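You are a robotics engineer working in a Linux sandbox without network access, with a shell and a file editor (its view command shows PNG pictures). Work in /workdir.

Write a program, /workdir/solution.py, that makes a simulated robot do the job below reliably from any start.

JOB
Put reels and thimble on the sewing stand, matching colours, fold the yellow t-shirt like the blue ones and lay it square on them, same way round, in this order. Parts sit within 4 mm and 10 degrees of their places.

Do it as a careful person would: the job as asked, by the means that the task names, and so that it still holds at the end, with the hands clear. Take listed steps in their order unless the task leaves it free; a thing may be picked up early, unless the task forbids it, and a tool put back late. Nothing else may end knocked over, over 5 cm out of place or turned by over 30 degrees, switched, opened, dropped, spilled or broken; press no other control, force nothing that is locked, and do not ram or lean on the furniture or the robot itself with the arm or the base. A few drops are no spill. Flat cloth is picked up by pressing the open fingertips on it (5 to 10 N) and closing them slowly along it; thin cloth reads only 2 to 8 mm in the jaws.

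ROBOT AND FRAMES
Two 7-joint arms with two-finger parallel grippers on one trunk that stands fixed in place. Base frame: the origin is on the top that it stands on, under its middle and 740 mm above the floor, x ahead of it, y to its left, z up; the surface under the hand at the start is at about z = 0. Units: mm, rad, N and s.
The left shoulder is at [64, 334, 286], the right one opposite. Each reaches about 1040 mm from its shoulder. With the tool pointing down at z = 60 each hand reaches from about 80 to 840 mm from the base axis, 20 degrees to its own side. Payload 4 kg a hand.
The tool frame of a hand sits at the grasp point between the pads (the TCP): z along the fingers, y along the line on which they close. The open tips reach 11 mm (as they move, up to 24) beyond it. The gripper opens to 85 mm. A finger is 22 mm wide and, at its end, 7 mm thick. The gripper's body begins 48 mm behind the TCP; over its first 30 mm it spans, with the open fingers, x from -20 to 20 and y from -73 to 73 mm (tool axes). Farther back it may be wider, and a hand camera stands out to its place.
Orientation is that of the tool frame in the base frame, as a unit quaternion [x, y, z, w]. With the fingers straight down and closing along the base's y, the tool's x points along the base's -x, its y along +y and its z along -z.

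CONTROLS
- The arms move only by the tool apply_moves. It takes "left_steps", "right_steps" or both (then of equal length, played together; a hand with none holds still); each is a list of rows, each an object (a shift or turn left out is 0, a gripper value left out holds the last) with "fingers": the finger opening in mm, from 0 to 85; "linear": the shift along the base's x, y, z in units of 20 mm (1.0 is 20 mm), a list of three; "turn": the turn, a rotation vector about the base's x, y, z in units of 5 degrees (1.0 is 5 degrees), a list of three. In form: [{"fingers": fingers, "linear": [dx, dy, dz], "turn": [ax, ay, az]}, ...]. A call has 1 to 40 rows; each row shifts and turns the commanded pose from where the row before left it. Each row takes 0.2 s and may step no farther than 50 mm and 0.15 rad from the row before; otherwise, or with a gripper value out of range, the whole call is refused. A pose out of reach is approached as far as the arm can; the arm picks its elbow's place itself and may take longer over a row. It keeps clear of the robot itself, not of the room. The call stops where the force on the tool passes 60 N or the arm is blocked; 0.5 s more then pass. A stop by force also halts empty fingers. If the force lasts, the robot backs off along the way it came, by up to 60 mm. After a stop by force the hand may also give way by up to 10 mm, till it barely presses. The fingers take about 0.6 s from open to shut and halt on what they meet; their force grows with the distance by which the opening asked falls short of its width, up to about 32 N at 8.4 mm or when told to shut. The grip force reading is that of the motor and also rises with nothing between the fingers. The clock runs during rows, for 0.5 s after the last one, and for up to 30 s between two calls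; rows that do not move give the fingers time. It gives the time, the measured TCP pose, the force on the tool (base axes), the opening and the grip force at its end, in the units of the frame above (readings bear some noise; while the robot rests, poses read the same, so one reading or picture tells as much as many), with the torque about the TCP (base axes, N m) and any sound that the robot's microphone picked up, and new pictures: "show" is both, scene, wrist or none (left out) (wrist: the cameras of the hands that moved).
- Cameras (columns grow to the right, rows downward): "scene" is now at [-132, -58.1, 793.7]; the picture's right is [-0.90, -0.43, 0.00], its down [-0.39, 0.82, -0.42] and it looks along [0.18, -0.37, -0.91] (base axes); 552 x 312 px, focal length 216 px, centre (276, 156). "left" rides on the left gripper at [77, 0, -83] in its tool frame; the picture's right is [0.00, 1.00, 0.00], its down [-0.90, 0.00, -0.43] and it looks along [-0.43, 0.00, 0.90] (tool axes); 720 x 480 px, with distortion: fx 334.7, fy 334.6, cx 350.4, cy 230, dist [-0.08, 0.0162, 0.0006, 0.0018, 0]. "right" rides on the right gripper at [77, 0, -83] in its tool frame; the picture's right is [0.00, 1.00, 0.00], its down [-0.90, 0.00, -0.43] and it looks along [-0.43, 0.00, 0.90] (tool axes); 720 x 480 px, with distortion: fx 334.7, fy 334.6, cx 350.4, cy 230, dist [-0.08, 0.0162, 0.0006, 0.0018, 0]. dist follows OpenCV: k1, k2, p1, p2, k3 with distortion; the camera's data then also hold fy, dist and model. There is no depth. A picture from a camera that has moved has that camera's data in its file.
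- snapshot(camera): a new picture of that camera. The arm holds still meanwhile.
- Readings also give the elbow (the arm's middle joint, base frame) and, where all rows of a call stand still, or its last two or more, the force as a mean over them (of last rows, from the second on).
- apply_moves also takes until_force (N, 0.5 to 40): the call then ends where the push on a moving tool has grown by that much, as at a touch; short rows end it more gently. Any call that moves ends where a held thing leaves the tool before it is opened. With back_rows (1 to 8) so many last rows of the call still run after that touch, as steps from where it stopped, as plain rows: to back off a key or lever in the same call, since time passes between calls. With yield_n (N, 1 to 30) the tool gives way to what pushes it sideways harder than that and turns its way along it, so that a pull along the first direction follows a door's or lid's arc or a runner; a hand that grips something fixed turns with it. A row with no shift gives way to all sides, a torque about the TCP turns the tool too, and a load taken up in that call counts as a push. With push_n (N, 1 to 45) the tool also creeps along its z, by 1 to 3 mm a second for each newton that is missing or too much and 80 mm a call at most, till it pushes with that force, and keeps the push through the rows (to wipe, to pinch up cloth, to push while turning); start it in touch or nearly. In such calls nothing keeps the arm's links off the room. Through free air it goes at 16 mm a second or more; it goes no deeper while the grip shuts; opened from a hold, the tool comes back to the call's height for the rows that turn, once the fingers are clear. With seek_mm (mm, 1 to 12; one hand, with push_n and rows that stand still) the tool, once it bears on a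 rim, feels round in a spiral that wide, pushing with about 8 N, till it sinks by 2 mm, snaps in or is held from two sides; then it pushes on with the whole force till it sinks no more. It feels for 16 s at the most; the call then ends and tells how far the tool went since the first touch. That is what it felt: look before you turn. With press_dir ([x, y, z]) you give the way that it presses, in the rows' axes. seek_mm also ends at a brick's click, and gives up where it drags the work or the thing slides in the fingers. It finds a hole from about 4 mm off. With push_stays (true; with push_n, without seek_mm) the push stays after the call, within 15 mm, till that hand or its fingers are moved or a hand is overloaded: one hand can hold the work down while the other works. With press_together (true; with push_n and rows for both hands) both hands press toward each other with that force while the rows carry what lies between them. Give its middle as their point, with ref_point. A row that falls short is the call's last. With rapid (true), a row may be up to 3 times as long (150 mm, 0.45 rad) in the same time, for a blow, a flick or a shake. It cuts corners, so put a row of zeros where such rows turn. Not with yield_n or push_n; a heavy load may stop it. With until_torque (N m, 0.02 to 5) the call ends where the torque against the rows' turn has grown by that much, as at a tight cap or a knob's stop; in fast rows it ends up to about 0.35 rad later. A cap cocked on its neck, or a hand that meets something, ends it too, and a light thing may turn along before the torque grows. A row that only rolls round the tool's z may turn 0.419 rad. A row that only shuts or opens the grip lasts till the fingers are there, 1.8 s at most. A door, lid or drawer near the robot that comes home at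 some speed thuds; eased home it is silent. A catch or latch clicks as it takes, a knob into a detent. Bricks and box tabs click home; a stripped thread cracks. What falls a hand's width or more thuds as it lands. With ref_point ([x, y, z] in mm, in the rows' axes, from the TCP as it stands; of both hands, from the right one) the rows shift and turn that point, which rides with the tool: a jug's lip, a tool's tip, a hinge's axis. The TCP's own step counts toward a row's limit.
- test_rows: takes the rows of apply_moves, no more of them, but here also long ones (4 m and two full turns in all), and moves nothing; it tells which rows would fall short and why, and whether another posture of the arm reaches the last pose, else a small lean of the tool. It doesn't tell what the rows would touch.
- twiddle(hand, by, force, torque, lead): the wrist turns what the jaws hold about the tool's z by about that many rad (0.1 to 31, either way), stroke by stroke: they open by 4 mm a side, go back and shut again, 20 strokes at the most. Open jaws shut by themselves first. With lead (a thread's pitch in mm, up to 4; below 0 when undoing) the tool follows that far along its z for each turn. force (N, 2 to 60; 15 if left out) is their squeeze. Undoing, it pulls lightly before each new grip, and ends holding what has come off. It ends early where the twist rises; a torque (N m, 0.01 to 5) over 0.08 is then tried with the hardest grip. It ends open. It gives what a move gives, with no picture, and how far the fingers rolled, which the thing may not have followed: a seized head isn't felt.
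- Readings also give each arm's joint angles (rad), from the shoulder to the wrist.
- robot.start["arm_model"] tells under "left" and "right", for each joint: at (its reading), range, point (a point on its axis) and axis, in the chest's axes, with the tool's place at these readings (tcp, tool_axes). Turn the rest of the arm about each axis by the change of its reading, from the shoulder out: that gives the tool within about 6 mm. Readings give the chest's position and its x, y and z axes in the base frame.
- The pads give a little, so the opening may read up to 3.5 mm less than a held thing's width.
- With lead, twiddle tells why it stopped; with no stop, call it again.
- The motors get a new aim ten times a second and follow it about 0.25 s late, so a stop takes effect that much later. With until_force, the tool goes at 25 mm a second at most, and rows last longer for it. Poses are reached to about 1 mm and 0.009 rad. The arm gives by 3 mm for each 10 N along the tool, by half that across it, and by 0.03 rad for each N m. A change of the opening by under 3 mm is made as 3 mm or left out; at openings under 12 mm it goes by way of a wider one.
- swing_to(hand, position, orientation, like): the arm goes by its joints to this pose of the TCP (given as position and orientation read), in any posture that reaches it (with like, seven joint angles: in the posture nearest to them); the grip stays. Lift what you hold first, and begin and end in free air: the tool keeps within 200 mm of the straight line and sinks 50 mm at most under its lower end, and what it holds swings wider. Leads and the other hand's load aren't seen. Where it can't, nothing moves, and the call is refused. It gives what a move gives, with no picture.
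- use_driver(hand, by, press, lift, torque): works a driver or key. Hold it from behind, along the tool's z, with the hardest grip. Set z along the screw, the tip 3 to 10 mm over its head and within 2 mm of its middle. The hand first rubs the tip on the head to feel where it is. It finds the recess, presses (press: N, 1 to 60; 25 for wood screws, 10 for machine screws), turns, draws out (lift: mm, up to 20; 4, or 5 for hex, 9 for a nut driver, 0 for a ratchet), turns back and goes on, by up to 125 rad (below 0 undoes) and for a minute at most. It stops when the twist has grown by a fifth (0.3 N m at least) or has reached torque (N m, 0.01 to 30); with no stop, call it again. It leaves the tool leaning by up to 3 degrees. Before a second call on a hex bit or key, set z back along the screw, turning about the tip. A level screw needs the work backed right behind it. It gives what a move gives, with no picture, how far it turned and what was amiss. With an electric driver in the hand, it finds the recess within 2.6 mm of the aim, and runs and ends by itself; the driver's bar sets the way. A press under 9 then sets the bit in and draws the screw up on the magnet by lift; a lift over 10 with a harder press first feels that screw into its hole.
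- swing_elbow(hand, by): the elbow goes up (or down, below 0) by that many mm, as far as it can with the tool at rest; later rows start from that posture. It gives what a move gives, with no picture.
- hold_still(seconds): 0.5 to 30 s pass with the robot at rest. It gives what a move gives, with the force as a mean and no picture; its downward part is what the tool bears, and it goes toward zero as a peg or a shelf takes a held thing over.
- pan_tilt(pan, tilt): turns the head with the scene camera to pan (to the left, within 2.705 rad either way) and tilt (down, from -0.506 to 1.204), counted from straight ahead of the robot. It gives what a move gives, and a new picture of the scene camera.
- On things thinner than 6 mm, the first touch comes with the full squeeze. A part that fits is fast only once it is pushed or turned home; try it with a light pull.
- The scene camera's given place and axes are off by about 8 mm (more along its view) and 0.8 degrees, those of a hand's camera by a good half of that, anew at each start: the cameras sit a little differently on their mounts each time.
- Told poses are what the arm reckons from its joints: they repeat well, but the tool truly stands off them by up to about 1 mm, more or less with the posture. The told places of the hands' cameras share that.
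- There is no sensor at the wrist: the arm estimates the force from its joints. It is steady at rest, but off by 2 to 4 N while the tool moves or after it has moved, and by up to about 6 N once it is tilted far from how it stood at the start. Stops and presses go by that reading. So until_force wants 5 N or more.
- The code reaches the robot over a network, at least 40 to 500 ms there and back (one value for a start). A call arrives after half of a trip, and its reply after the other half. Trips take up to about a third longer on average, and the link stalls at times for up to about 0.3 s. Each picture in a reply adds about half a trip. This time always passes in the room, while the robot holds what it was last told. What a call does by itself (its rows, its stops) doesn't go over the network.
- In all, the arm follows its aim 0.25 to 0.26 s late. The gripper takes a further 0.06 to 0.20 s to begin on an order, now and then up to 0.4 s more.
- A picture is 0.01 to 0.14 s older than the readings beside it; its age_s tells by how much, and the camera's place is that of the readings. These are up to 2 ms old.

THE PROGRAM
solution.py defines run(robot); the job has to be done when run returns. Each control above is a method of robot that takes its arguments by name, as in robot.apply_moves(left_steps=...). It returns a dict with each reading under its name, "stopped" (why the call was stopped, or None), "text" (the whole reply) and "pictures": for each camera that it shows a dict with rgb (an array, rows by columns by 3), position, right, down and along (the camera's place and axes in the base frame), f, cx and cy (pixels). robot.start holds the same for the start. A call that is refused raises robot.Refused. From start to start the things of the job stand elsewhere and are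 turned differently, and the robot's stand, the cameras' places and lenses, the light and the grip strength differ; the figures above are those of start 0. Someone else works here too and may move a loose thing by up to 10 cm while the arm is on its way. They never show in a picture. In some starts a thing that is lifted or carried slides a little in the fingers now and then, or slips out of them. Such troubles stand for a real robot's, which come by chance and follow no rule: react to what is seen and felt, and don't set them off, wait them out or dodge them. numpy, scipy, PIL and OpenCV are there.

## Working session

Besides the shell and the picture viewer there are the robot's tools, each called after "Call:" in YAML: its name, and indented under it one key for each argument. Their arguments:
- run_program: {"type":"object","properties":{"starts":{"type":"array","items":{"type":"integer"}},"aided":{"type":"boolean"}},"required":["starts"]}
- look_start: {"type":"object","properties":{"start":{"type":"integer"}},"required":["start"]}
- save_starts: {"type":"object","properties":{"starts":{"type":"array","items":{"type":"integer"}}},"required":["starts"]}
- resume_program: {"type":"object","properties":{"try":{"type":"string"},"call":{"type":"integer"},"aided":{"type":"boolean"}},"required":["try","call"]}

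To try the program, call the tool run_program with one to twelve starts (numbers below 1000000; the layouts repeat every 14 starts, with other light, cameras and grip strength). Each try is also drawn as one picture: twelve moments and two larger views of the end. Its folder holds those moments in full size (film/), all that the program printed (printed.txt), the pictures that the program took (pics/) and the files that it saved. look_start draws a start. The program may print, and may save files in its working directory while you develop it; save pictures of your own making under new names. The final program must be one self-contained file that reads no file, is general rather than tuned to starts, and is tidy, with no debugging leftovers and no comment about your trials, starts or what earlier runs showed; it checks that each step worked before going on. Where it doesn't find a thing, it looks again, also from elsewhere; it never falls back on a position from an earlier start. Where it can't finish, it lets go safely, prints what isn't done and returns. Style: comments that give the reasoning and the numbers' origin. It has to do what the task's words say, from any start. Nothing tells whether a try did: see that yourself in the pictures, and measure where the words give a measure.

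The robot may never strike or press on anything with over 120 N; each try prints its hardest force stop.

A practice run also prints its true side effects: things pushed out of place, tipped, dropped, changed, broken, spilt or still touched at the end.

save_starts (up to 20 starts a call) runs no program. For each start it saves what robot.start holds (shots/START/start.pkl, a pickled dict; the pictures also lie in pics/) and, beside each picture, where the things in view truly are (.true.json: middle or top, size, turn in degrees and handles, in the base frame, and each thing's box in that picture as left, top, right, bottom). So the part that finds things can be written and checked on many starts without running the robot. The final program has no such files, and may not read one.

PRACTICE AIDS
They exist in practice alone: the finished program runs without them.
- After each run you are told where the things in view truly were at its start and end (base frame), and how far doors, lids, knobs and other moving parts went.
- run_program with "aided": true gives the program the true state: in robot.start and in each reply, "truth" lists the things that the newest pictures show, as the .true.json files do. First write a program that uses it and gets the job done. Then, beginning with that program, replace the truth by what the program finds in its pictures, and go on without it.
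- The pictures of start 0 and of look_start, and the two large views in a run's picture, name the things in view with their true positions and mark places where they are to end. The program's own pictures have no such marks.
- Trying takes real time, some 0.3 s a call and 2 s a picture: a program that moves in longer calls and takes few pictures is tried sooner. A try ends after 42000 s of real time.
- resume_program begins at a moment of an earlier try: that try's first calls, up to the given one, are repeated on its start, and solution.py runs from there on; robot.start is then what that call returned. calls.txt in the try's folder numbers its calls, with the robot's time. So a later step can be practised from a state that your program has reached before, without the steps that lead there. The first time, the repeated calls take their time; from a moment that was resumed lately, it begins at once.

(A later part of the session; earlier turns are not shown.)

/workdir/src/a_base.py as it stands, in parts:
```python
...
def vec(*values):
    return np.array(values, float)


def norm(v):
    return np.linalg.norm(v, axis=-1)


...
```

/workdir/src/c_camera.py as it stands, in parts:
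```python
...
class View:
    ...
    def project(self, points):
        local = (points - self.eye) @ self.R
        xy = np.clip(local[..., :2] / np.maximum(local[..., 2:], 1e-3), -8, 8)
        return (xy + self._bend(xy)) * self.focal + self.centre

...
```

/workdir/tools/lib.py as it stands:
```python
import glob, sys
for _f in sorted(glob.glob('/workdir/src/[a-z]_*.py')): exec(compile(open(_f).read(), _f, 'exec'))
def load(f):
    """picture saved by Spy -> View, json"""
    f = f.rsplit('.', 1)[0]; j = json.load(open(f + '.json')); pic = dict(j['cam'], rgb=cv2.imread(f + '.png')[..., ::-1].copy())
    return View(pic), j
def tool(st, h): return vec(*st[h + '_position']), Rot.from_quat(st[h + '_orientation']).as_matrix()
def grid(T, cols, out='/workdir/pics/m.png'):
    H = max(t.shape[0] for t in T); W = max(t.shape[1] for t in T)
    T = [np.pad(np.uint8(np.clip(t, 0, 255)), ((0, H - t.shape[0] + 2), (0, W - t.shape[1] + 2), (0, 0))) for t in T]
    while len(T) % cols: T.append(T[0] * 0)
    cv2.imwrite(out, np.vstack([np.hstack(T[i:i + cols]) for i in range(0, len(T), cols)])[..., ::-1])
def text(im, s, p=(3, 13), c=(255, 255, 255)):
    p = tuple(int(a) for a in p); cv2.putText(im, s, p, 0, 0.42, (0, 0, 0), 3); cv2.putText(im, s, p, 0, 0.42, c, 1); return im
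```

View /workdir/pics/m.png

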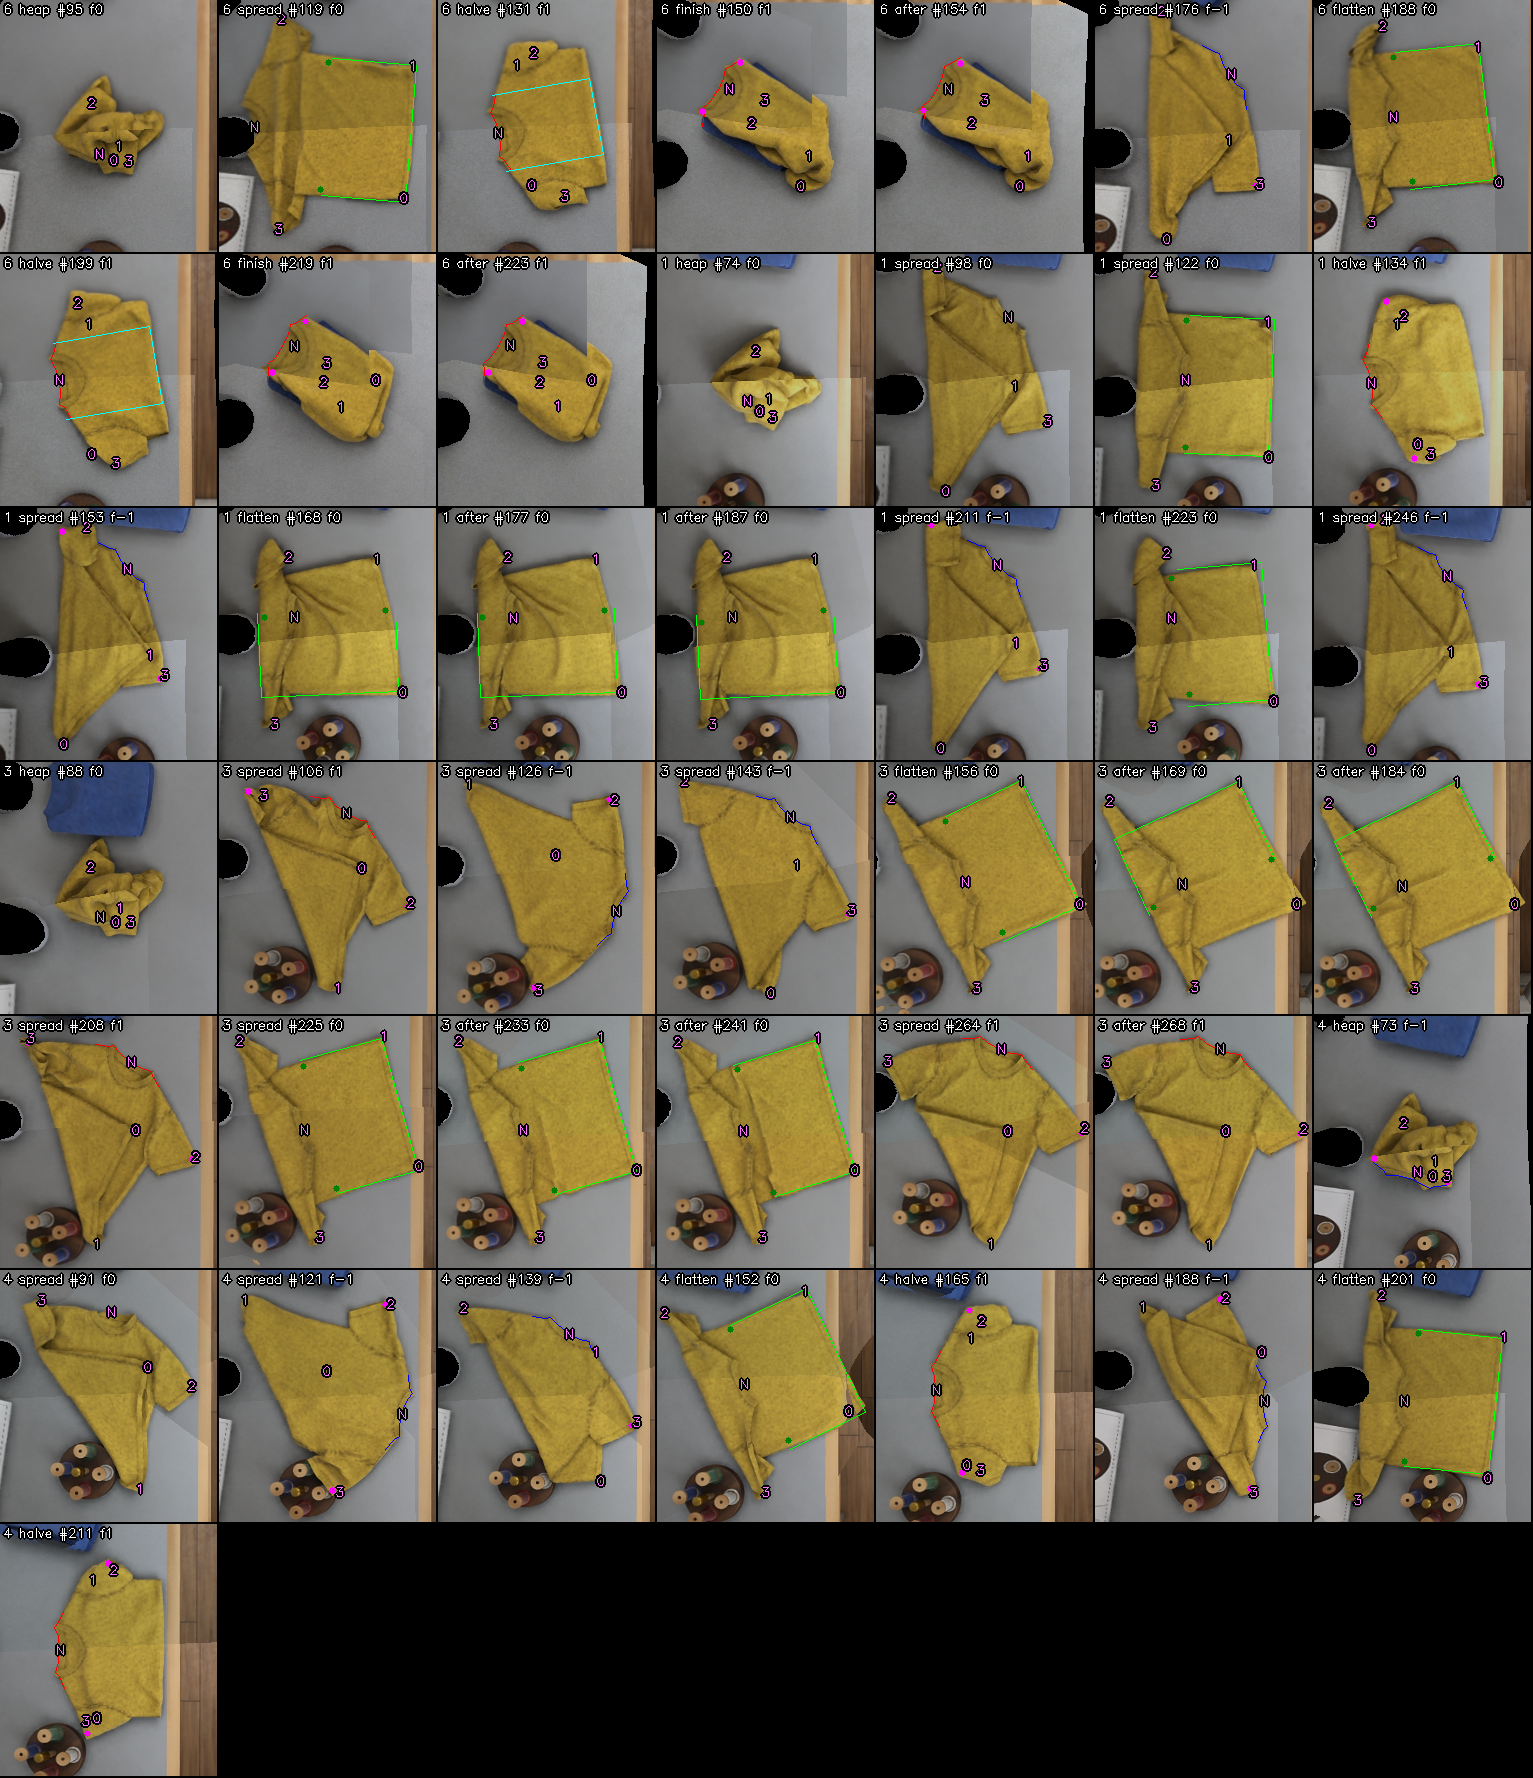

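```bash
cd /workdir && sed -n '/STAGE halve/,/STAGE grab/p' runs/019_start6/log.txt | head -75 | cut -c1-330; ls runs/019_start6/v*.png | tail -50 | xargs -n1 basename | tr '\n' ' '
```

```text
   STAGE halve
   OPTION 0.54 1.6 [1.8 2.1 1.6 1.7] [ 268.2 -305.     0.    -0.1  146.6] [ 459.5 -291.5   22.     0.2  142.6]
   OPTION 0.69 1.6 [2.  1.9 1.7 1.8] [ 268.2 -305.     0.    -0.1  146.6] [ 444.5 -231.5   22.     0.3  142.6]
   OPTION 1.01 1.6 [1.8 1.9 1.8 1.8] [ 268.2 -305.     0.    -0.1  146.6] [ 459.5 -351.5   22.     0.   142.6]
   OPTION 2.48 1.6 [2.5 2.5 2.5 2.5] [ 268.2 -305.     0.    -0.1  146.6] [ 489.5 -201.5   22.     0.2  142.6]
   CHOSEN 1.6 [-1.6  1.6]
#120 raise_elbow:swing_elbow 0 t317 +6.7 r64 r:[400,-447,381] w84.8 F[-2.3,-0.8,-0.5] q[-0.7,0.3,-0.5,1.4,0.1,1.7,0.2]  ['right hand out of reach, approached as far as the arm can: row 1']
#121 take 16 t322 +4.7 r48 l:[279,-156,216] w30.4 F[1.1,-1.1,0.0] q[1.0,0.6,-0.2,1.3,0.1,1.2,0.4] r:[262,-458,215] w30.4 F[-1.0,-0.7,-1.2] q[-1.2,0.3,-0.8,2.0,0.2,1.3,1.8]  
#122 raise_elbow:swing_elbow 0 t324 +1.7 r14 r:[263,-458,216] w30.4 F[-0.7,0.8,-1.3] q[-1.0,0.3,-0.5,2.0,0.1,1.3,1.9]  ['right hand out of reach, approached as far as the arm can: row 1']
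#123 pinch 5 t326 +2.5 r25 l:[277,-159,58] w30.4 F[1.0,-0.1,0.1] q[1.0,0.8,-0.2,1.5,0.2,0.9,0.4] r:[258,-454,57] w30.4 F[-1.7,-0.5,0.2] q[-1.1,0.5,-0.4,2.4,0.1,0.4,2.1]  
#124 pinch 12 t330 +4.3 r95 l:[278,-159,33] w2.4 F[-0.6,-0.3,1.0] q[1.1,0.9,-0.2,1.5,0.2,0.8,0.3] r:[258,-455,35] w3.2 F[-1.2,-0.3,-1.8] q[-1.0,0.6,-0.4,2.4,0.2,0.3,2.0]  
#125 lay 11 t334 +3.2 r114 l:[144,-202,253] w2.4 F[-0.5,-1.5,0.2] q[1.3,0.6,-0.2,1.2,0.1,1.3,-0.1] r:[198,-489,250] w3.2 F[-0.2,-1.2,-2.4] q[-1.1,0.2,-0.3,1.9,0.0,1.5,2.5]  
#126 pic v040_scene_hang
   SHIRT [[219, -479, 44], [181, -191, 45], [174, -164, 85], [203, -506, 79]] [170, -346, 11] 0.15 244.0
#127 lay 14 t338 +4.0 r140 l:[435,-152,39] w2.4 F[0.0,0.0,0.5] q[0.8,1.0,-0.1,1.2,0.1,1.0,0.4] r:[485,-431,39] w2.8 F[-1.3,-0.3,-1.0] q[-0.4,0.7,-0.3,1.9,0.3,0.6,1.7]  
#128 pic v041_scene_laid
   SHIRT [[323, -452, 2], [288, -175, 2], [326, -149, 1], [397, -477, 1]] [245, -332, 2] 0.52 31.0
#129 let_go 1 t339 +1.7 r45 l:[434,-151,38] w30.0 F[0.4,0.8,-0.1] q[0.8,1.0,-0.1,1.2,0.1,1.0,0.4] r:[485,-432,40] w30.0 F[-0.4,-0.5,-1.1] q[-0.4,0.7,-0.3,1.9,0.3,0.6,1.7]  
#130 let_go 3 t341 +1.4 r9 l:[435,-151,118] w30.4 F[0.4,-0.2,-0.1] q[0.8,0.9,-0.1,1.1,0.1,1.2,0.4] r:[485,-432,121] w30.0 F[0.3,-1.1,-1.5] q[-0.5,0.6,-0.3,1.8,0.2,0.8,1.8]  
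#131 overlook 14 t345 +3.9 r5 l:[423,-172,380] w85.2 F[-0.2,-0.1,0.5] q[1.0,0.8,0.1,0.4,-0.1,1.9,-0.9] r:[425,-453,380] w85.2 F[-1.7,-0.3,0.7] q[-0.3,0.2,0.0,1.4,0.0,1.6,0.3]  
#131 pic v042_right_halve
#131 pic v043_left_halve
   SHIRT [[323, -452, 2], [288, -175, 2], [326, -149, 1], [397, -477, 1]] [245, -332, 2] 0.52 31.0
   COLLAR [ 249.1 -333.3  101.8] 0.83 0.043
   HALVED 226 -0.029 2.6
#132 look_from 13 t350 +5.5 r5 l:[256,36,342] w85.2 F[-1.2,0.0,2.4] q[1.4,0.2,0.4,1.5,0.0,1.6,-2.5]  
#132 pic v044_left_look_from
   PILE [168.  154.6  56.3] 0.62
   STAGE finish
   OPTION 0 1.6 [2.1 2.1 2.2 3. ] [ 351.3 -224.7    0.    -1.4   92.7] [306.4 169.2  64.   -2.2  92.7]
   OPTION 0 1.6 [35.2 20.9 28.8 20.3] [ 382.5 -400.     0.    -1.4   92.7] [207.5  21.2  64.   -2.2  92.7]
   OPTION 0 1.6 [ 2.8 52.1  7.5  2.6] [ 351.3 -224.7    0.     1.7   92.7] [306.4 169.2  64.    1.   92.7]
   OPTION 0 1.6 [15.4 15.2 17.5 15. ] [ 382.5 -400.     0.     1.7   92.7] [207.5  21.2  64.    1.   92.7]
   OPTION 4 0 [4. 4. 4. 4.] [ 351.3 -224.7    0.    -1.4   92.7] [306.4 169.2  64.   -2.2  92.7]
   OPTION 4 0 [4. 4. 4. 4.] [ 382.5 -400.     0.    -1.4   92.7] [207.5  21.2  64.   -2.2  92.7]
   OPTION 4 0 [4. 4. 4. 4.] [ 351.3 -224.7    0.     1.7   92.7] [306.4 169.2  64.    1.   92.7]
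   OPTION 4 0 [4. 4. 4. 4.] [ 382.5 -400.     0.     1.7   92.7] [207.5  21.2  64.    1.   92.7]
   CHOSEN 2.1 [1.6 1.6]
#133 take 17 t358 +7.8 r7 l:[500,-198,216] w36.0 F[-0.1,1.0,0.9] q[0.9,1.1,0.2,0.4,-0.2,1.7,-1.0] r:[212,-247,215] w36.0 F[-1.4,-1.1,-1.2] q[0.2,0.2,-0.3,2.1,0.0,1.3,-0.4]  
#134 pinch 5 t360 +2.1 r4 l:[447,-208,56] w36.0 F[0.2,-1.1,-1.2] q[0.8,1.2,0.1,0.6,-0.3,1.5,-1.0] r:[262,-240,57] w36.0 F[-0.7,-0.9,-0.2] q[0.2,0.5,-0.2,2.4,0.1,0.4,-0.4]  
#135 pinch 12 t369 +8.7 r152 l:[447,-208,37] w2.8 F[0.0,-0.6,0.2] q[0.8,1.3,0.1,0.6,-0.3,1.5,-0.9] r:[262,-241,35] w3.6 F[-2.0,-0.6,-0.6] q[0.3,0.5,-0.2,2.4,0.2,0.3,-0.4]  
#136 lay 11 t372 +3.3 r59 l:[429,-154,410] w2.4 F[-0.2,-0.5,-0.2] q[1.0,0.7,0.3,0.6,-0.2,1.7,-1.4] r:[286,-262,406] w3.6 F[-0.6,0.4,-2.3] q[-0.4,0.2,-0.3,1.6,-0.3,2.0,0.6]  
#137 lay 10 t376 +3.6 r60 l:[425,-46,443] w2.4 F[0.3,-1.2,-0.2] q[0.6,0.6,0.1,0.7,-0.4,1.9,-0.8] r:[245,-67,443] w3.2 F[-1.7,0.4,-0.7] q[0.5,0.2,-0.4,1.2,-0.0,1.9,-0.8]  
#138 lay 10 t379 +3.0 r56 l:[378,110,426] w2.4 F[0.0,0.2,-0.7] q[0.2,0.3,-0.0,1.3,-0.5,1.8,0.3] r:[218,201,429] w3.2 F[-2.6,-0.4,-1.5] q[1.2,0.5,-0.3,0.8,0.3,1.7,-1.9]  
#139 pic v045_scene_hang
   SHIRT [[373, 7, 115], [404, 114, 201], [296, 202, 269], [246, 137, 89]] [210, 230, 333] 0.15 421.0
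#140 lay 22 t385 +6.6 r130 l:[386,118,81] w2.4 F[0.4,-0.7,0.7] q[0.5,0.6,-0.0,1.9,-0.1,0.8,0.1] r:[234,227,79] w3.2 F[-1.5,0.0,0.7] q[1.2,1.2,-0.3,0.6,0.1,1.7,-1.9]  
#141 pic v046_scene_laid
   SHIRT [[336, -55, 2], [353, 15, 11], [224, 90, 57], [254, 143, 43]] [172, 169, 43] 0.32 91.0
#142 let_go 1 t387 +1.8 r31 l:[386,118,81] w30.4 F[0.6,-0.6,0.2] q[0.5,0.6,-0.0,1.9,-0.1,0.8,0.1] r:[234,227,80] w30.4 F[-1.4,0.2,0.3] q[1.2,1.2,-0.3,0.6,0.1,1.7,-1.9]  
#143 let_go 3 t389 +1.8 r13 l:[394,117,160] w30.4 F[-0.1,0.1,0.8] q[0.5,0.5,-0.0,1.8,-0.1,1.0,0.1] r:[244,242,155] w30.4 F[-2.0,0.7,0.6] q[1.2,1.3,-0.1,0.2,0.0,2.1,-1.8]  
#144 make_way 12 t391 +2.6 r2 r:[252,162,201] w30.4 F[-1.2,0.1,-0.6] q[1.2,1.0,-0.2,0.6,0.2,2.0,-1.2]  ['right hand out of reach, approached as far as the arm can: row 6 (row 6: the arm would meet the other arm; short by 18.0 mm and 0.105 rad)']
#145 make_way 12 t392 +1.0 r1 r:[252,162,201] w30.4 F[-1.2,0.0,-0.5] q[1.2,1.0,-0.2,0.6,0.2,2.0,-1.2]  ['right hand out of reach, approached as far as the arm can: row 1 (row 1: the arm would meet the other arm; short by 7.0 mm and 0.14 rad)']
   TROUBLE the right hand did not get where it should
#146 let_go 1 t393 +1.0 r1 l:[394,117,160] w30.4 F[-0.1,0.1,0.8] q[0.5,0.5,-0.0,1.8,-0.1,1.0,0.1] r:[252,162,201] w30.4 F[-1.3,0.2,-0.4] q[1.2,1.0,-0.2,0.6,0.2,2.0,-1.2]  
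#147 let_go 3 t395 +1.7 r2 l:[399,117,214] w30.4 F[0.2,0.3,0.5] q[0.6,0.4,0.1,1.7,-0.1,1.2,0.2] r:[254,170,227] w30.4 F[-1.5,0.1,-1.3] q[1.3,1.0,0.2,0.5,0.0,2.0,-1.1]  ['right hand out of reach, approached as far as the arm can: row 2 (row 2: joint 6 at its end (1 is at the shoulder); short by 23.0 mm and 0.0 rad)']
#148 unjam 2 t396 +0.9 r1 r:[253,170,229] w30.4 F[0.1,-0.5,-0.8] q[1.3,1.0,0.1,0.5,0.0,2.1,-1.1]  ['right hand out of reach, approached as far as the arm can: row 1 (row 1: joint 6 at its end (1 is at the shoulder); short by 41.0 mm and 0.0 rad)']
#149 unjam:swing_to 0 t408 +12.2 r10 r:[508,-375,380] w30.4 F[-0.9,0.9,-0.5] q[-0.1,0.3,0.0,1.2,-0.0,1.6,0.0]  
#150 overlook 10 t412 +3.6 r4 l:[384,304,380] w85.2 F[0.2,0.3,-0.1] q[0.3,0.2,0.3,1.4,-0.1,1.8,0.0] r:[385,21,381] w85.2 F[-0.7,-0.1,-0.8] q[0.7,0.4,-0.2,1.1,0.1,1.6,-0.9]  
#150 pic v047_right_finish
#150 pic v048_left_finish
#151 overlook 3 t414 +2.5 r3 l:[336,220,381] w85.2 F[-0.5,0.4,0.9] q[0.5,0.2,0.2,1.4,-0.0,1.9,-0.3] r:[334,-58,381] w85.2 F[-1.3,-1.2,-0.1] q[0.6,0.2,-0.2,1.4,0.0,1.6,-0.8]  
#151 pic v049_right_finish
#151 pic v050_left_finish
   SHIRT [[336, -55, 2], [353, 15, 11], [224, 89, 56], [254, 143, 43]] [170, 168, 43] 0.34 90.0
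   COLLAR [148.4 168.5  60.9] 0.82 0.033
   HALVED 237 0.209 120.4
   HEM [317.  176.1 155.9] 0.31 50284
   STAGE flatten
   CUFFS [153.2 173.9   0.   -0.7  71.2   0.    0. ] -0.67 0
   TROUBLE neither cuff lies free
#152 let_go 1 t418 +4.2 r3 l:[335,220,381] w30.4 F[-0.9,0.5,1.0] q[0.5,0.2,0.2,1.4,-0.0,1.9,-0.3] r:[334,-58,381] w30.0 F[-1.2,-1.1,-0.1] q[0.6,0.2,-0.2,1.4,0.0,1.6,-0.8]  
#153 let_go 3 t421 +2.1 r2 l:[348,215,438] w30.4 F[-0.1,-0.9,-0.6] q[0.3,0.3,-0.1,1.2,0.0,2.1,-0.4] r:[336,-55,461] w30.0 F[-0.6,-0.9,-0.8] q[0.6,0.3,-0.2,1.1,0.1,1.9,-0.8]  ['left hand out of reach, approached as far as the arm can: row 3 (row 3: joint 6 at its end (1 is at the shoulder); short by 19.0 mm and 0.0 rad)']
#154 overlook 2 t422 +1.7 r3 l:[337,227,381] w85.2 F[1.2,1.0,0.4] q[0.3,0.2,-0.1,1.4,0.0,1.9,-0.4] r:[338,-53,380] w85.2 F[-2.5,0.4,-0.3] q[0.6,0.2,-0.2,1.4,0.1,1.6,-0.8]  
#154 pic v051_right_after
v033_left_trail.png v034_right_trail.png v035_left_trail.png v036_scene_hang.png v037_scene_laid.png v038_right_spread.png v039_left_spread.png v040_scene_hang.png v041_scene_laid.png v042_right_halve.png v043_left_halve.png v044_left_look_from.png v045_scene_hang.png v046_scene_laid.png v047_right_finish.png v048_left_finish.png v049_right_finish.png v050_left_finish.png v051_right_after.png v052_left_after.png v053_right_trail.png v054_left_trail.png v055_right_trail.png v056_left_trail.png v057_scene_hang.png v058_scene_laid.png v059_right_spread.png v060_left_spread.png v061_scene_hang.png v062_scene_laid.png v063_right_flatten.png v064_left_flatten.png v065_scene_hang.png v066_scene_laid.png v067_right_halve.png v068_left_halve.png v069_left_look_from.png v070_scene_hang.png v071_scene_laid.png v072_right_finish.png v073_left_finish.png v074_right_finish.png v075_left_finish.png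 v076_right_after.png v077_left_after.png v078_right_trail.png v079_left_trail.png v080_right_trail.png v081_left_trail.png v082_scene_hang.png 
```

```bash
cd /workdir && grep -h -B3 TROUBLE runs/019_start{1,3,5,7,9,10}/log.txt | grep -v '^--' | cut -c1-260 | grep -v let_go | head -120
```

```text
   OPTION 1.92 1.6 [2.6 6.6 5.3 7.3] [ 266.2 -286.2    0.    -1.5  140.2] [ 391.5 -291.5   22.     0.2  139.2]
   CHOSEN 2.1 [1.6 1.6]
#169 take 11 t429 +8.0 r5 l:[425,-266,221] w20.1 F[0.2,0.7,-0.2] q[0.9,1.0,0.1,0.6,-0.4,1.5,-0.9] r:[138,-300,218] w20.1 F[0.8,0.6,0.9] q[-0.0,0.2,-0.5,2.2,0.1,1.4,-0.4] stopped in row 11 (right hand): the arm was blocked (arm near the robot's body) ['stops so
   TROUBLE stopped in row 11 (right hand): the arm was blocked (arm near the robot's body); the commanded pose is now the measured one
   OPTION 1.9 1.6 [2.6 6.6 4.8 7.3] [ 264.8 -283.8    0.    -1.5  140.8] [ 391.5 -291.5   22.     0.2  139.8]
   CHOSEN 2.1 [1.6 1.6]
#179 take 11 t456 +7.9 r5 l:[427,-265,221] w19.6 F[0.6,1.7,-1.2] q[0.9,1.0,-0.2,0.5,-0.1,1.6,-1.0] r:[140,-299,219] w20.1 F[1.5,0.2,-0.9] q[0.2,0.2,-0.2,2.2,0.0,1.4,-0.4] stopped in row 11 (right hand): the arm was blocked (arm near the robot's body) ['stops s
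   TROUBLE stopped in row 11 (right hand): the arm was blocked (arm near the robot's body); the commanded pose is now the measured one
#162 pinch 12 t434 +7.9 r115 l:[494,-319,34] w0.0 F[-1.0,-0.1,-1.2] q[1.2,1.2,0.1,1.0,0.7,0.7,2.1] r:[240,-429,37] w2.3 F[-0.7,0.8,-1.8] q[-0.3,0.5,0.0,2.4,0.3,0.4,0.3]  
   TROUBLE the fingers shut on nothing
#176 pinch 12 t482 +7.8 r161 l:[495,-318,31] w0.0 F[-0.6,-0.1,-0.9] q[1.6,1.3,0.6,1.1,0.7,0.6,1.8] r:[243,-434,37] w2.3 F[0.4,0.5,-1.3] q[-0.3,0.5,0.0,2.4,0.3,0.4,0.3]  
   TROUBLE the fingers shut on nothing
#228 pinch 12 t640 +7.9 r96 l:[270,-240,34] w0.4 F[-0.6,-0.9,0.5] q[1.2,1.0,-0.1,1.2,0.1,1.0,0.0] r:[347,-521,34] w1.3 F[0.0,0.3,-0.6] q[-0.6,0.6,0.0,2.2,-0.0,0.4,-0.7]  
   TROUBLE the fingers shut on nothing
#236 pinch 12 t666 +7.8 r93 l:[266,-241,34] w0.0 F[0.8,-0.4,-0.1] q[1.2,1.0,-0.1,1.2,0.1,1.0,0.0] r:[343,-523,34] w2.3 F[-0.2,0.0,-0.5] q[-0.6,0.6,0.0,2.2,-0.0,0.4,-0.7]  
   TROUBLE the fingers shut on nothing
   HEM [ 402.2 -503.    28. ] 0.29 107192
   STAGE flatten
   CUFFS [ 308.1 -345.     0.    -1.9  235.3    0.     0. ] -1.91 0
   TROUBLE neither cuff lies free
   HEM [ 401.9 -502.3   28.2] 0.3 107296
   STAGE flatten
   CUFFS [ 309.1 -345.     0.    -1.9  236.2    0.     0. ] -1.91 0
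   TROUBLE neither cuff lies free
#13 pic v011_left_look_from
   TROUBLE the red part is not where it was
#18 look_from 11 t67 +3.2 r3 r:[8,-90,173] w85.1 F[1.5,0.1,-0.3] q[2.5,0.2,0.2,2.3,0.4,0.9,-2.3]  ["right hand out of reach, approached as far as the arm can: row 4 (row 4: the arm would meet the robot's body; short by 10.0 mm and 0.087 rad)"]
#19 look_from 10 t69 +1.8 r4 r:[8,-90,173] w85.1 F[1.6,-0.1,-0.2] q[2.5,0.2,0.2,2.3,0.4,0.9,-2.3]  ["right hand out of reach, approached as far as the arm can: row 1 (row 1: the arm would meet the robot's body; short by 21.0 mm and 0.122 rad)"]
#19 pic v013_right_look_from
   TROUBLE the right hand did not get where it should
#21 unjam:swing_to 0 t78 +7.8 r7 r:[508,-374,380] w85.1 F[0.1,1.1,-0.5] q[-0.1,0.3,-0.0,1.2,0.0,1.6,0.0]  
#22 look_from 22 t84 +5.8 r6 r:[36,-115,230] w85.1 F[0.0,1.3,-1.4] q[1.4,0.2,-0.6,2.0,0.2,1.4,-2.1]  ["right hand out of reach, approached as far as the arm can: row 18 (row 18: the arm would meet the robot's body; short by 5.0 mm and 0.035 rad)"]
#22 pic v014_right_look_from
   TROUBLE the right hand did not get where it should
#24 unjam:swing_to 0 t92 +7.2 r5 r:[508,-375,380] w85.1 F[1.1,-1.8,0.1] q[-0.1,0.3,-0.0,1.2,0.0,1.6,-0.0]  
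#25 look_from 22 t98 +5.8 r6 r:[34,-114,229] w85.1 F[-1.0,2.4,0.2] q[1.4,0.2,-0.6,2.0,0.2,1.3,-2.1]  ["right hand out of reach, approached as far as the arm can: row 18 (row 18: the arm would meet the robot's body; short by 5.0 mm and 0.035 rad)"]
#25 pic v015_right_look_from
   TROUBLE the right hand did not get where it should
#27 unjam:swing_to 0 t108 +7.2 r6 r:[507,-375,380] w85.1 F[1.7,2.2,1.2] q[-0.1,0.3,0.0,1.2,-0.0,1.6,0.0]  
#28 look_from 22 t114 +5.9 r6 r:[35,-115,229] w85.1 F[1.0,1.4,0.6] q[1.4,0.2,-0.6,2.0,0.2,1.4,-2.1]  ["right hand out of reach, approached as far as the arm can: row 18 (row 18: the arm would meet the robot's body; short by 5.0 mm and 0.035 rad)"]
#28 pic v016_right_look_from
   TROUBLE the right hand did not get where it should
#30 unjam:swing_to 0 t122 +7.2 r6 r:[508,-375,380] w85.1 F[-0.2,0.2,-0.6] q[-0.1,0.3,-0.0,1.2,0.0,1.6,-0.0]  
#31 look_from 22 t128 +5.7 r6 r:[35,-114,230] w85.1 F[0.7,1.3,-0.8] q[1.4,0.2,-0.6,2.0,0.2,1.4,-2.1]  ["right hand out of reach, approached as far as the arm can: row 18 (row 18: the arm would meet the robot's body; short by 6.0 mm and 0.052 rad)"]
#31 pic v017_right_look_from
   TROUBLE the right hand did not get where it should
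#33 unjam:swing_to 0 t137 +7.0 r6 r:[508,-375,380] w85.1 F[0.9,1.6,0.0] q[-0.1,0.3,-0.0,1.2,0.0,1.6,-0.0]  
#34 look_from 22 t143 +5.9 r6 r:[34,-115,229] w85.1 F[1.8,1.0,-0.3] q[1.4,0.2,-0.6,2.0,0.2,1.4,-2.1]  ["right hand out of reach, approached as far as the arm can: row 18 (row 18: the arm would meet the robot's body; short by 4.0 mm and 0.035 rad)"]
#34 pic v018_right_look_from
   TROUBLE the right hand did not get where it should
#36 unjam:swing_to 0 t152 +7.2 r5 r:[508,-376,380] w85.1 F[1.0,1.7,-1.0] q[-0.1,0.3,-0.0,1.2,0.0,1.6,-0.0]  
#37 look_from 22 t158 +5.9 r6 r:[35,-114,229] w85.1 F[1.1,2.2,0.7] q[1.4,0.2,-0.6,2.0,0.2,1.4,-2.1]  ["right hand out of reach, approached as far as the arm can: row 18 (row 18: the arm would meet the robot's body; short by 5.0 mm and 0.035 rad)"]
#37 pic v019_right_look_from
   TROUBLE the right hand did not get where it should
#39 unjam:swing_to 0 t167 +7.1 r5 r:[508,-375,380] w85.1 F[0.1,0.2,1.4] q[-0.1,0.3,-0.0,1.2,0.0,1.6,-0.0]  
#40 look_from 22 t173 +6.0 r6 r:[34,-114,230] w85.1 F[-0.1,1.7,-1.2] q[1.4,0.2,-0.6,2.0,0.2,1.4,-2.1]  ["right hand out of reach, approached as far as the arm can: row 18 (row 18: the arm would meet the robot's body; short by 5.0 mm and 0.035 rad)"]
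#40 pic v020_right_look_from
   TROUBLE the right hand did not get where it should
#42 unjam:swing_to 0 t182 +6.9 r6 r:[508,-375,380] w85.1 F[0.8,0.7,1.0] q[-0.1,0.3,-0.0,1.2,0.0,1.6,0.0]  
#43 look_from 22 t187 +5.8 r5 r:[34,-114,228] w85.1 F[0.4,1.7,-1.6] q[1.4,0.2,-0.6,2.0,0.2,1.4,-2.1]  ["right hand out of reach, approached as far as the arm can: row 18 (row 18: the arm would meet the robot's body; short by 5.0 mm and 0.035 rad)"]
#43 pic v021_right_look_from
   TROUBLE the right hand did not get where it should
#45 unjam:swing_to 0 t196 +7.1 r6 r:[508,-375,380] w85.1 F[0.8,0.3,-0.3] q[-0.1,0.3,-0.0,1.2,0.0,1.6,-0.0]  
#46 look_from 22 t202 +6.0 r6 r:[36,-114,229] w85.1 F[1.0,2.1,0.7] q[1.4,0.2,-0.6,2.0,0.2,1.4,-2.1]  ["right hand out of reach, approached as far as the arm can: row 18 (row 18: the arm would meet the robot's body; short by 6.0 mm and 0.052 rad)"]
#46 pic v022_right_look_from
   TROUBLE the right hand did not get where it should
#48 unjam:swing_to 0 t211 +7.1 r6 r:[508,-375,380] w85.1 F[-0.3,1.6,0.8] q[-0.1,0.3,-0.0,1.2,0.0,1.6,-0.0]  
#49 look_from 22 t217 +5.8 r6 r:[36,-114,230] w85.1 F[0.1,0.9,-0.6] q[1.4,0.2,-0.6,2.0,0.2,1.4,-2.1]  ["right hand out of reach, approached as far as the arm can: row 18 (row 18: the arm would meet the robot's body; short by 6.0 mm and 0.052 rad)"]
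#49 pic v023_right_look_from
   TROUBLE the right hand did not get where it should
#51 unjam:swing_to 0 t225 +6.9 r6 r:[508,-375,381] w85.1 F[0.5,1.3,-1.0] q[-0.1,0.3,-0.0,1.2,0.0,1.6,0.0]  
#52 look_from 22 t231 +5.8 r6 r:[36,-113,228] w85.1 F[0.9,1.4,1.7] q[1.4,0.2,-0.6,2.0,0.2,1.3,-2.1]  ["right hand out of reach, approached as far as the arm can: row 18 (row 18: the arm would meet the robot's body; short by 5.0 mm and 0.035 rad)"]
#52 pic v024_right_look_from
   TROUBLE the right hand did not get where it should
#54 unjam:swing_to 0 t240 +7.2 r6 r:[508,-375,380] w85.1 F[0.1,0.1,0.1] q[-0.1,0.3,-0.0,1.2,0.0,1.6,-0.0]  
#55 look_from 22 t246 +5.7 r6 r:[35,-114,229] w85.1 F[-0.5,-0.4,-1.2] q[1.4,0.2,-0.6,2.0,0.2,1.4,-2.1]  ["right hand out of reach, approached as far as the arm can: row 18 (row 18: the arm would meet the robot's body; short by 5.0 mm and 0.035 rad)"]
#55 pic v025_right_look_from
   TROUBLE the right hand did not get where it should
#57 unjam:swing_to 0 t255 +7.2 r7 r:[507,-375,380] w85.1 F[1.8,1.0,1.2] q[-0.1,0.3,0.0,1.2,-0.0,1.6,0.0]  
#58 look_from 22 t261 +5.8 r6 r:[37,-114,229] w85.1 F[1.2,1.2,1.4] q[1.4,0.2,-0.6,2.0,0.2,1.4,-2.1]  ["right hand out of reach, approached as far as the arm can: row 18 (row 18: the arm would meet the robot's body; short by 6.0 mm and 0.052 rad)"]
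#58 pic v026_right_look_from
   TROUBLE the right hand did not get where it should
#60 unjam:swing_to 0 t269 +7.0 r6 r:[508,-375,380] w85.1 F[0.4,1.4,-0.4] q[-0.1,0.3,-0.0,1.2,0.0,1.6,-0.0]  
#61 look_from 22 t275 +5.7 r6 r:[34,-114,229] w85.1 F[2.0,0.6,-0.4] q[1.4,0.2,-0.6,2.0,0.2,1.4,-2.1]  ["right hand out of reach, approached as far as the arm can: row 18 (row 18: the arm would meet the robot's body; short by 5.0 mm and 0.035 rad)"]
#61 pic v027_right_look_from
   TROUBLE the right hand did not get where it should
#63 unjam:swing_to 0 t284 +7.1 r6 r:[508,-375,380] w85.1 F[0.8,-0.8,-0.4] q[-0.1,0.3,-0.0,1.2,0.0,1.6,-0.0]  
#64 look_from 22 t290 +5.8 r6 r:[36,-114,230] w85.1 F[0.7,1.8,0.1] q[1.4,0.2,-0.6,2.0,0.2,1.4,-2.1]  ["right hand out of reach, approached as far as the arm can: row 18 (row 18: the arm would meet the robot's body; short by 6.0 mm and 0.052 rad)"]
#64 pic v028_right_look_from
   TROUBLE the right hand did not get where it should
#66 unjam:swing_to 0 t298 +7.0 r6 r:[507,-375,380] w85.1 F[0.4,-0.9,0.7] q[-0.1,0.3,-0.0,1.2,0.0,1.6,0.0]  
#67 look_from 22 t304 +5.8 r6 r:[35,-115,230] w85.1 F[0.8,1.8,-2.0] q[1.4,0.2,-0.6,2.0,0.2,1.4,-2.1]  ["right hand out of reach, approached as far as the arm can: row 18 (row 18: the arm would meet the robot's body; short by 5.0 mm and 0.035 rad)"]
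#67 pic v029_right_look_from
   TROUBLE the right hand did not get where it should
#69 unjam:swing_to 0 t312 +7.0 r6 r:[508,-376,380] w85.1 F[0.8,1.2,-0.7] q[-0.1,0.3,0.0,1.2,-0.0,1.6,0.0]  
#70 look_from 22 t318 +6.1 r6 r:[36,-114,230] w85.1 F[-0.9,1.5,-0.7] q[1.4,0.2,-0.6,2.0,0.2,1.4,-2.1]  ["right hand out of reach, approached as far as the arm can: row 18 (row 18: the arm would meet the robot's body; short by 6.0 mm and 0.052 rad)"]
#70 pic v030_right_look_from
   TROUBLE the right hand did not get where it should
#72 unjam:swing_to 0 t327 +6.9 r6 r:[507,-375,380] w85.1 F[1.0,-0.3,0.1] q[-0.1,0.3,-0.0,1.2,0.0,1.6,-0.0]  
#73 look_from 22 t332 +5.8 r6 r:[36,-114,229] w85.1 F[0.5,2.1,-2.0] q[1.4,0.2,-0.6,2.0,0.2,1.3,-2.1]  ["right hand out of reach, approached as far as the arm can: row 18 (row 18: the arm would meet the robot's body; short by 5.0 mm and 0.035 rad)"]
#73 pic v031_right_look_from
   TROUBLE the right hand did not get where it should
#75 unjam:swing_to 0 t342 +7.1 r6 r:[507,-375,380] w85.1 F[0.2,-0.5,1.0] q[-0.1,0.3,-0.0,1.2,0.0,1.6,0.0]  
#76 look_from 22 t347 +5.8 r6 r:[35,-114,229] w85.1 F[0.1,2.5,-0.6] q[1.4,0.2,-0.6,2.0,0.2,1.4,-2.1]  ["right hand out of reach, approached as far as the arm can: row 18 (row 18: the arm would meet the robot's body; short by 5.0 mm and 0.035 rad)"]
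#76 pic v032_right_look_from
   TROUBLE the right hand did not get where it should
#78 unjam:swing_to 0 t356 +7.2 r6 r:[508,-375,380] w85.1 F[0.6,-1.3,1.5] q[-0.1,0.3,-0.0,1.2,0.0,1.6,-0.0]  
#79 look_from 22 t362 +5.8 r6 r:[35,-113,230] w85.1 F[-0.7,1.7,-0.5] q[1.4,0.2,-0.6,2.0,0.2,1.4,-2.1]  ["right hand out of reach, approached as far as the arm can: row 18 (row 18: the arm would meet the robot's body; short by 5.0 mm and 0.035 rad)"]
#79 pic v033_right_look_from
   TROUBLE the right hand did not get where it should
#81 unjam:swing_to 0 t371 +7.2 r6 r:[507,-375,380] w85.1 F[0.0,0.5,-0.5] q[-0.1,0.3,-0.0,1.2,0.0,1.6,-0.0]  
#82 look_from 22 t377 +5.8 r6 r:[36,-114,229] w85.1 F[0.9,0.5,-0.4] q[1.4,0.2,-0.6,2.0,0.2,1.4,-2.1]  ["right hand out of reach, approached as far as the arm can: row 18 (row 18: the arm would meet the robot's body; short by 5.0 mm and 0.035 rad)"]
#82 pic v034_right_look_from
   TROUBLE the right hand did not get where it should
#84 unjam:swing_to 0 t385 +7.0 r6 r:[508,-375,380] w85.1 F[0.0,0.9,1.0] q[-0.1,0.3,-0.0,1.2,0.0,1.6,-0.0]  
#85 look_from 22 t391 +5.8 r6 r:[36,-114,229] w85.1 F[0.4,-0.1,0.3] q[1.3,0.2,-0.6,2.0,0.2,1.4,-2.1]  ["right hand out of reach, approached as far as the arm can: row 18 (row 18: the arm would meet the robot's body; short by 6.0 mm and 0.052 rad)"]
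#85 pic v035_right_look_from
   TROUBLE the right hand did not get where it should
#131 raise_elbow:swing_elbow 0 t553 +2.3 r35 l:[246,370,37] w2.9 F[-0.6,0.5,-0.4] q[-0.9,0.7,-0.2,2.4,-0.5,0.5,2.8]  ['left hand out of reach, approached as far as the arm can: row 1']
#132 lay 9 t556 +3.6 r52 l:[261,289,268] w2.9 F[-0.8,0.9,-0.5] q[0.3,0.2,0.1,1.9,-0.0,1.6,1.4] r:[245,16,269] w1.6 F[-0.5,0.8,0.2] q[1.1,0.2,0.1,1.7,-0.0,1.2,-2.7]  
```

```bash
cd /workdir && cat > tools/crop.py <<'E'
"""crop.py dir half k pics... : zooms around the true shirt's middle"""
import sys; A = sys.argv[1:]
exec(open('/workdir/tools/lib.py').read()); T = []
for n in A[3:]:
    d, n = n.split(':') if ':' in n else (A[0], n)
    f = glob.glob(f'/workdir/runs/{d}/v{int(n):03d}_*.png')[0]; v, j = load(f); t = j['truth']['yellow t-shirt']
    c = vec(*t['centre']); half = int(float(A[1]) * v.focal[0] / norm(c - v.eye)); k = int(A[2]) / (2 * half)
    uv = v.project(c); M = np.float32([[k, 0, -k * (uv[0] - half)], [0, k, -k * (uv[1] - half)]])
    im = cv2.warpAffine(np.uint8(np.clip((v.rgb / np.percentile(v.rgb, 90)) ** .9 * 170, 0, 255)), M, (int(A[2]),) * 2, flags=cv2.INTER_CUBIC)
    if not os.environ.get('PLAIN'):
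        for s, p in zip('0123N', t['own_corners'] + [t['neck']]): text(im, s, M @ (*v.project(vec(*p)), 1) + (-4, 4), (255, 120, 255))
    T.append(text(im, d + ' ' + os.path.basename(f)[1:-4]))
grid(T, int(os.environ.get('COLS', 4)))
E
python3 tools/crop.py 019_start6 260 380 40 41 42 43 45 46 49 50 70 71 74 75
```

```text
(no output)
```

View /workdir/pics/m.png

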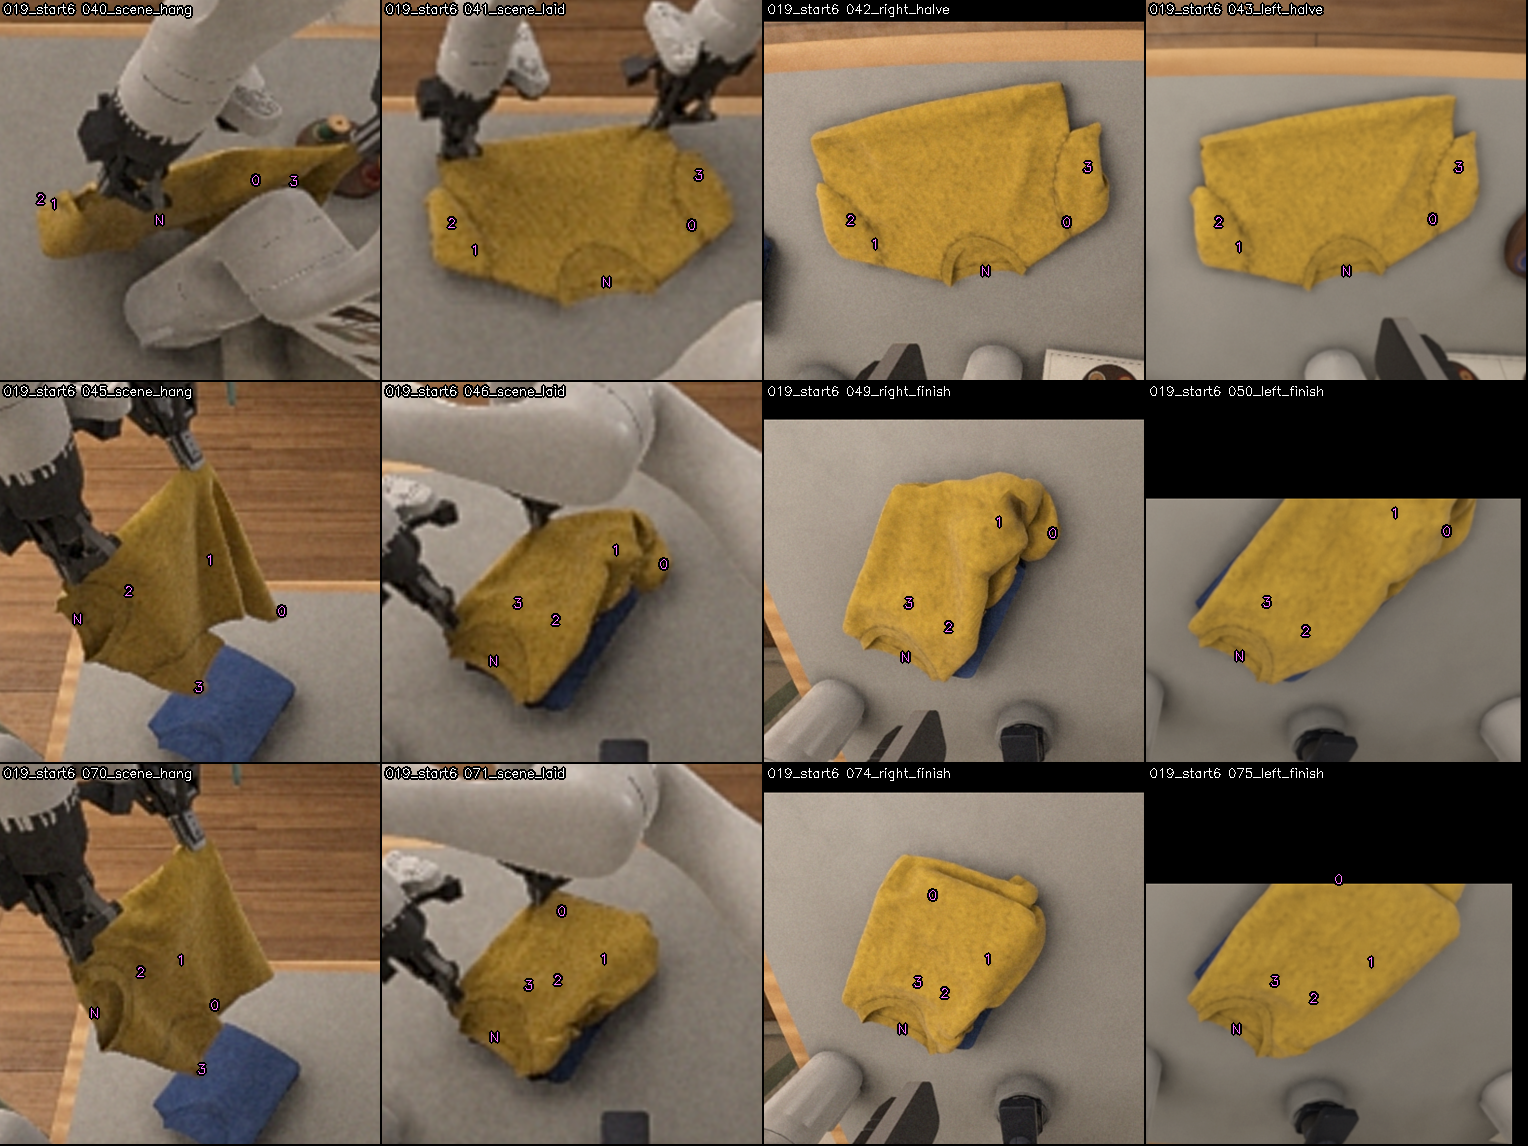

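```bash
cd /workdir && COLS=7 CELL=2.3 python3 tools/ptest.py 019 spread,flatten,halve,finish,after 5 7 9 10 11 | cut -c1-110 | sed 's/HALVED.*//; s/HEM.*//' | paste - - 
```

```text
5 111 -1 COLLAR [311.2 311.8 300.5] 1.11 0.0 	5 124 0 COLLAR [131.2 309.2  79.4] 0.7 -0.007 
5 138 0 COLLAR [140.8 299.5  85.6] 0.66 -0.007 	5 161 -1 COLLAR [341.5 287.4 298.7] 0.95 0.003 
5 173 0 COLLAR [165.3 312.1  78.2] 0.6 -0.005 	5 186 1 COLLAR [112.4  40.3  94.2] 0.97 0.045 
5 198 0 COLLAR [179.  370.1  71.7] 0.62 -0.001 	5 209 0 COLLAR [268.4 138.6 331. ] 0.41 -0.007 
5 232 -1 COLLAR [343.4 288.6 298.7] 1.14 0.003 	7 115 0 COLLAR [551.4  -2.9 227.2] 0.67 -0.011 
7 149 0 COLLAR [237.9 489.4 327.3] 0.52 -0.002 	7 171 0 COLLAR [178.6 509.4 310.4] 0.56 -0.014 
7 200 0 COLLAR [101.3 420.   88.4] 0.52 -0.007 	9 112 0 COLLAR [ 382.7 -421.5  247.5] 0.66 0.005 
9 142 0 COLLAR [ 209.  -536.7   96.3] 0.49 -0.002 	9 159 0 COLLAR [ 321.8 -424.6  322.4] 0.77 -0.006 
9 190 0 COLLAR [ 149.8 -241.5  112.1] 0.52 0.005 	10 109 0 COLLAR [140.4  -9.8 102.5] 0.87 0.01 
10 122 0 COLLAR [107.1 160.8  97.8] 0.39 0.002 	10 158 -1 COLLAR [318.8 138.6 215.7] 1.07 0.004 
10 176 -1 COLLAR [238.3 106.8 212.1] 1.08 0.004 	10 194 -1 COLLAR [239.7 126.8 206.2] 1.01 0.004 
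10 213 -1 COLLAR [258.7 139.8 206.3] 1.07 -0.001 	10 225 -1 COLLAR [251.7 139.4 201.7] 0.93 0.001 
10 244 -1 COLLAR [285.  124.4 210.6] 1.05 0.003 	11 99 0 COLLAR [ 112.6 -401.6   93.4] 0.58 -0.002 
11 136 0 COLLAR [186.8 -72.1 318.1] 0.56 0.0 	11 173 -1 COLLAR [ 209.8 -474.8  211.7] 0.91 0.012 
11 196 -1 COLLAR [ 343.9 -417.   226.1] 1.07 0.004 	11 202 -1 COLLAR [ 345.2 -415.6  226.2] 1.1 0.003 
```

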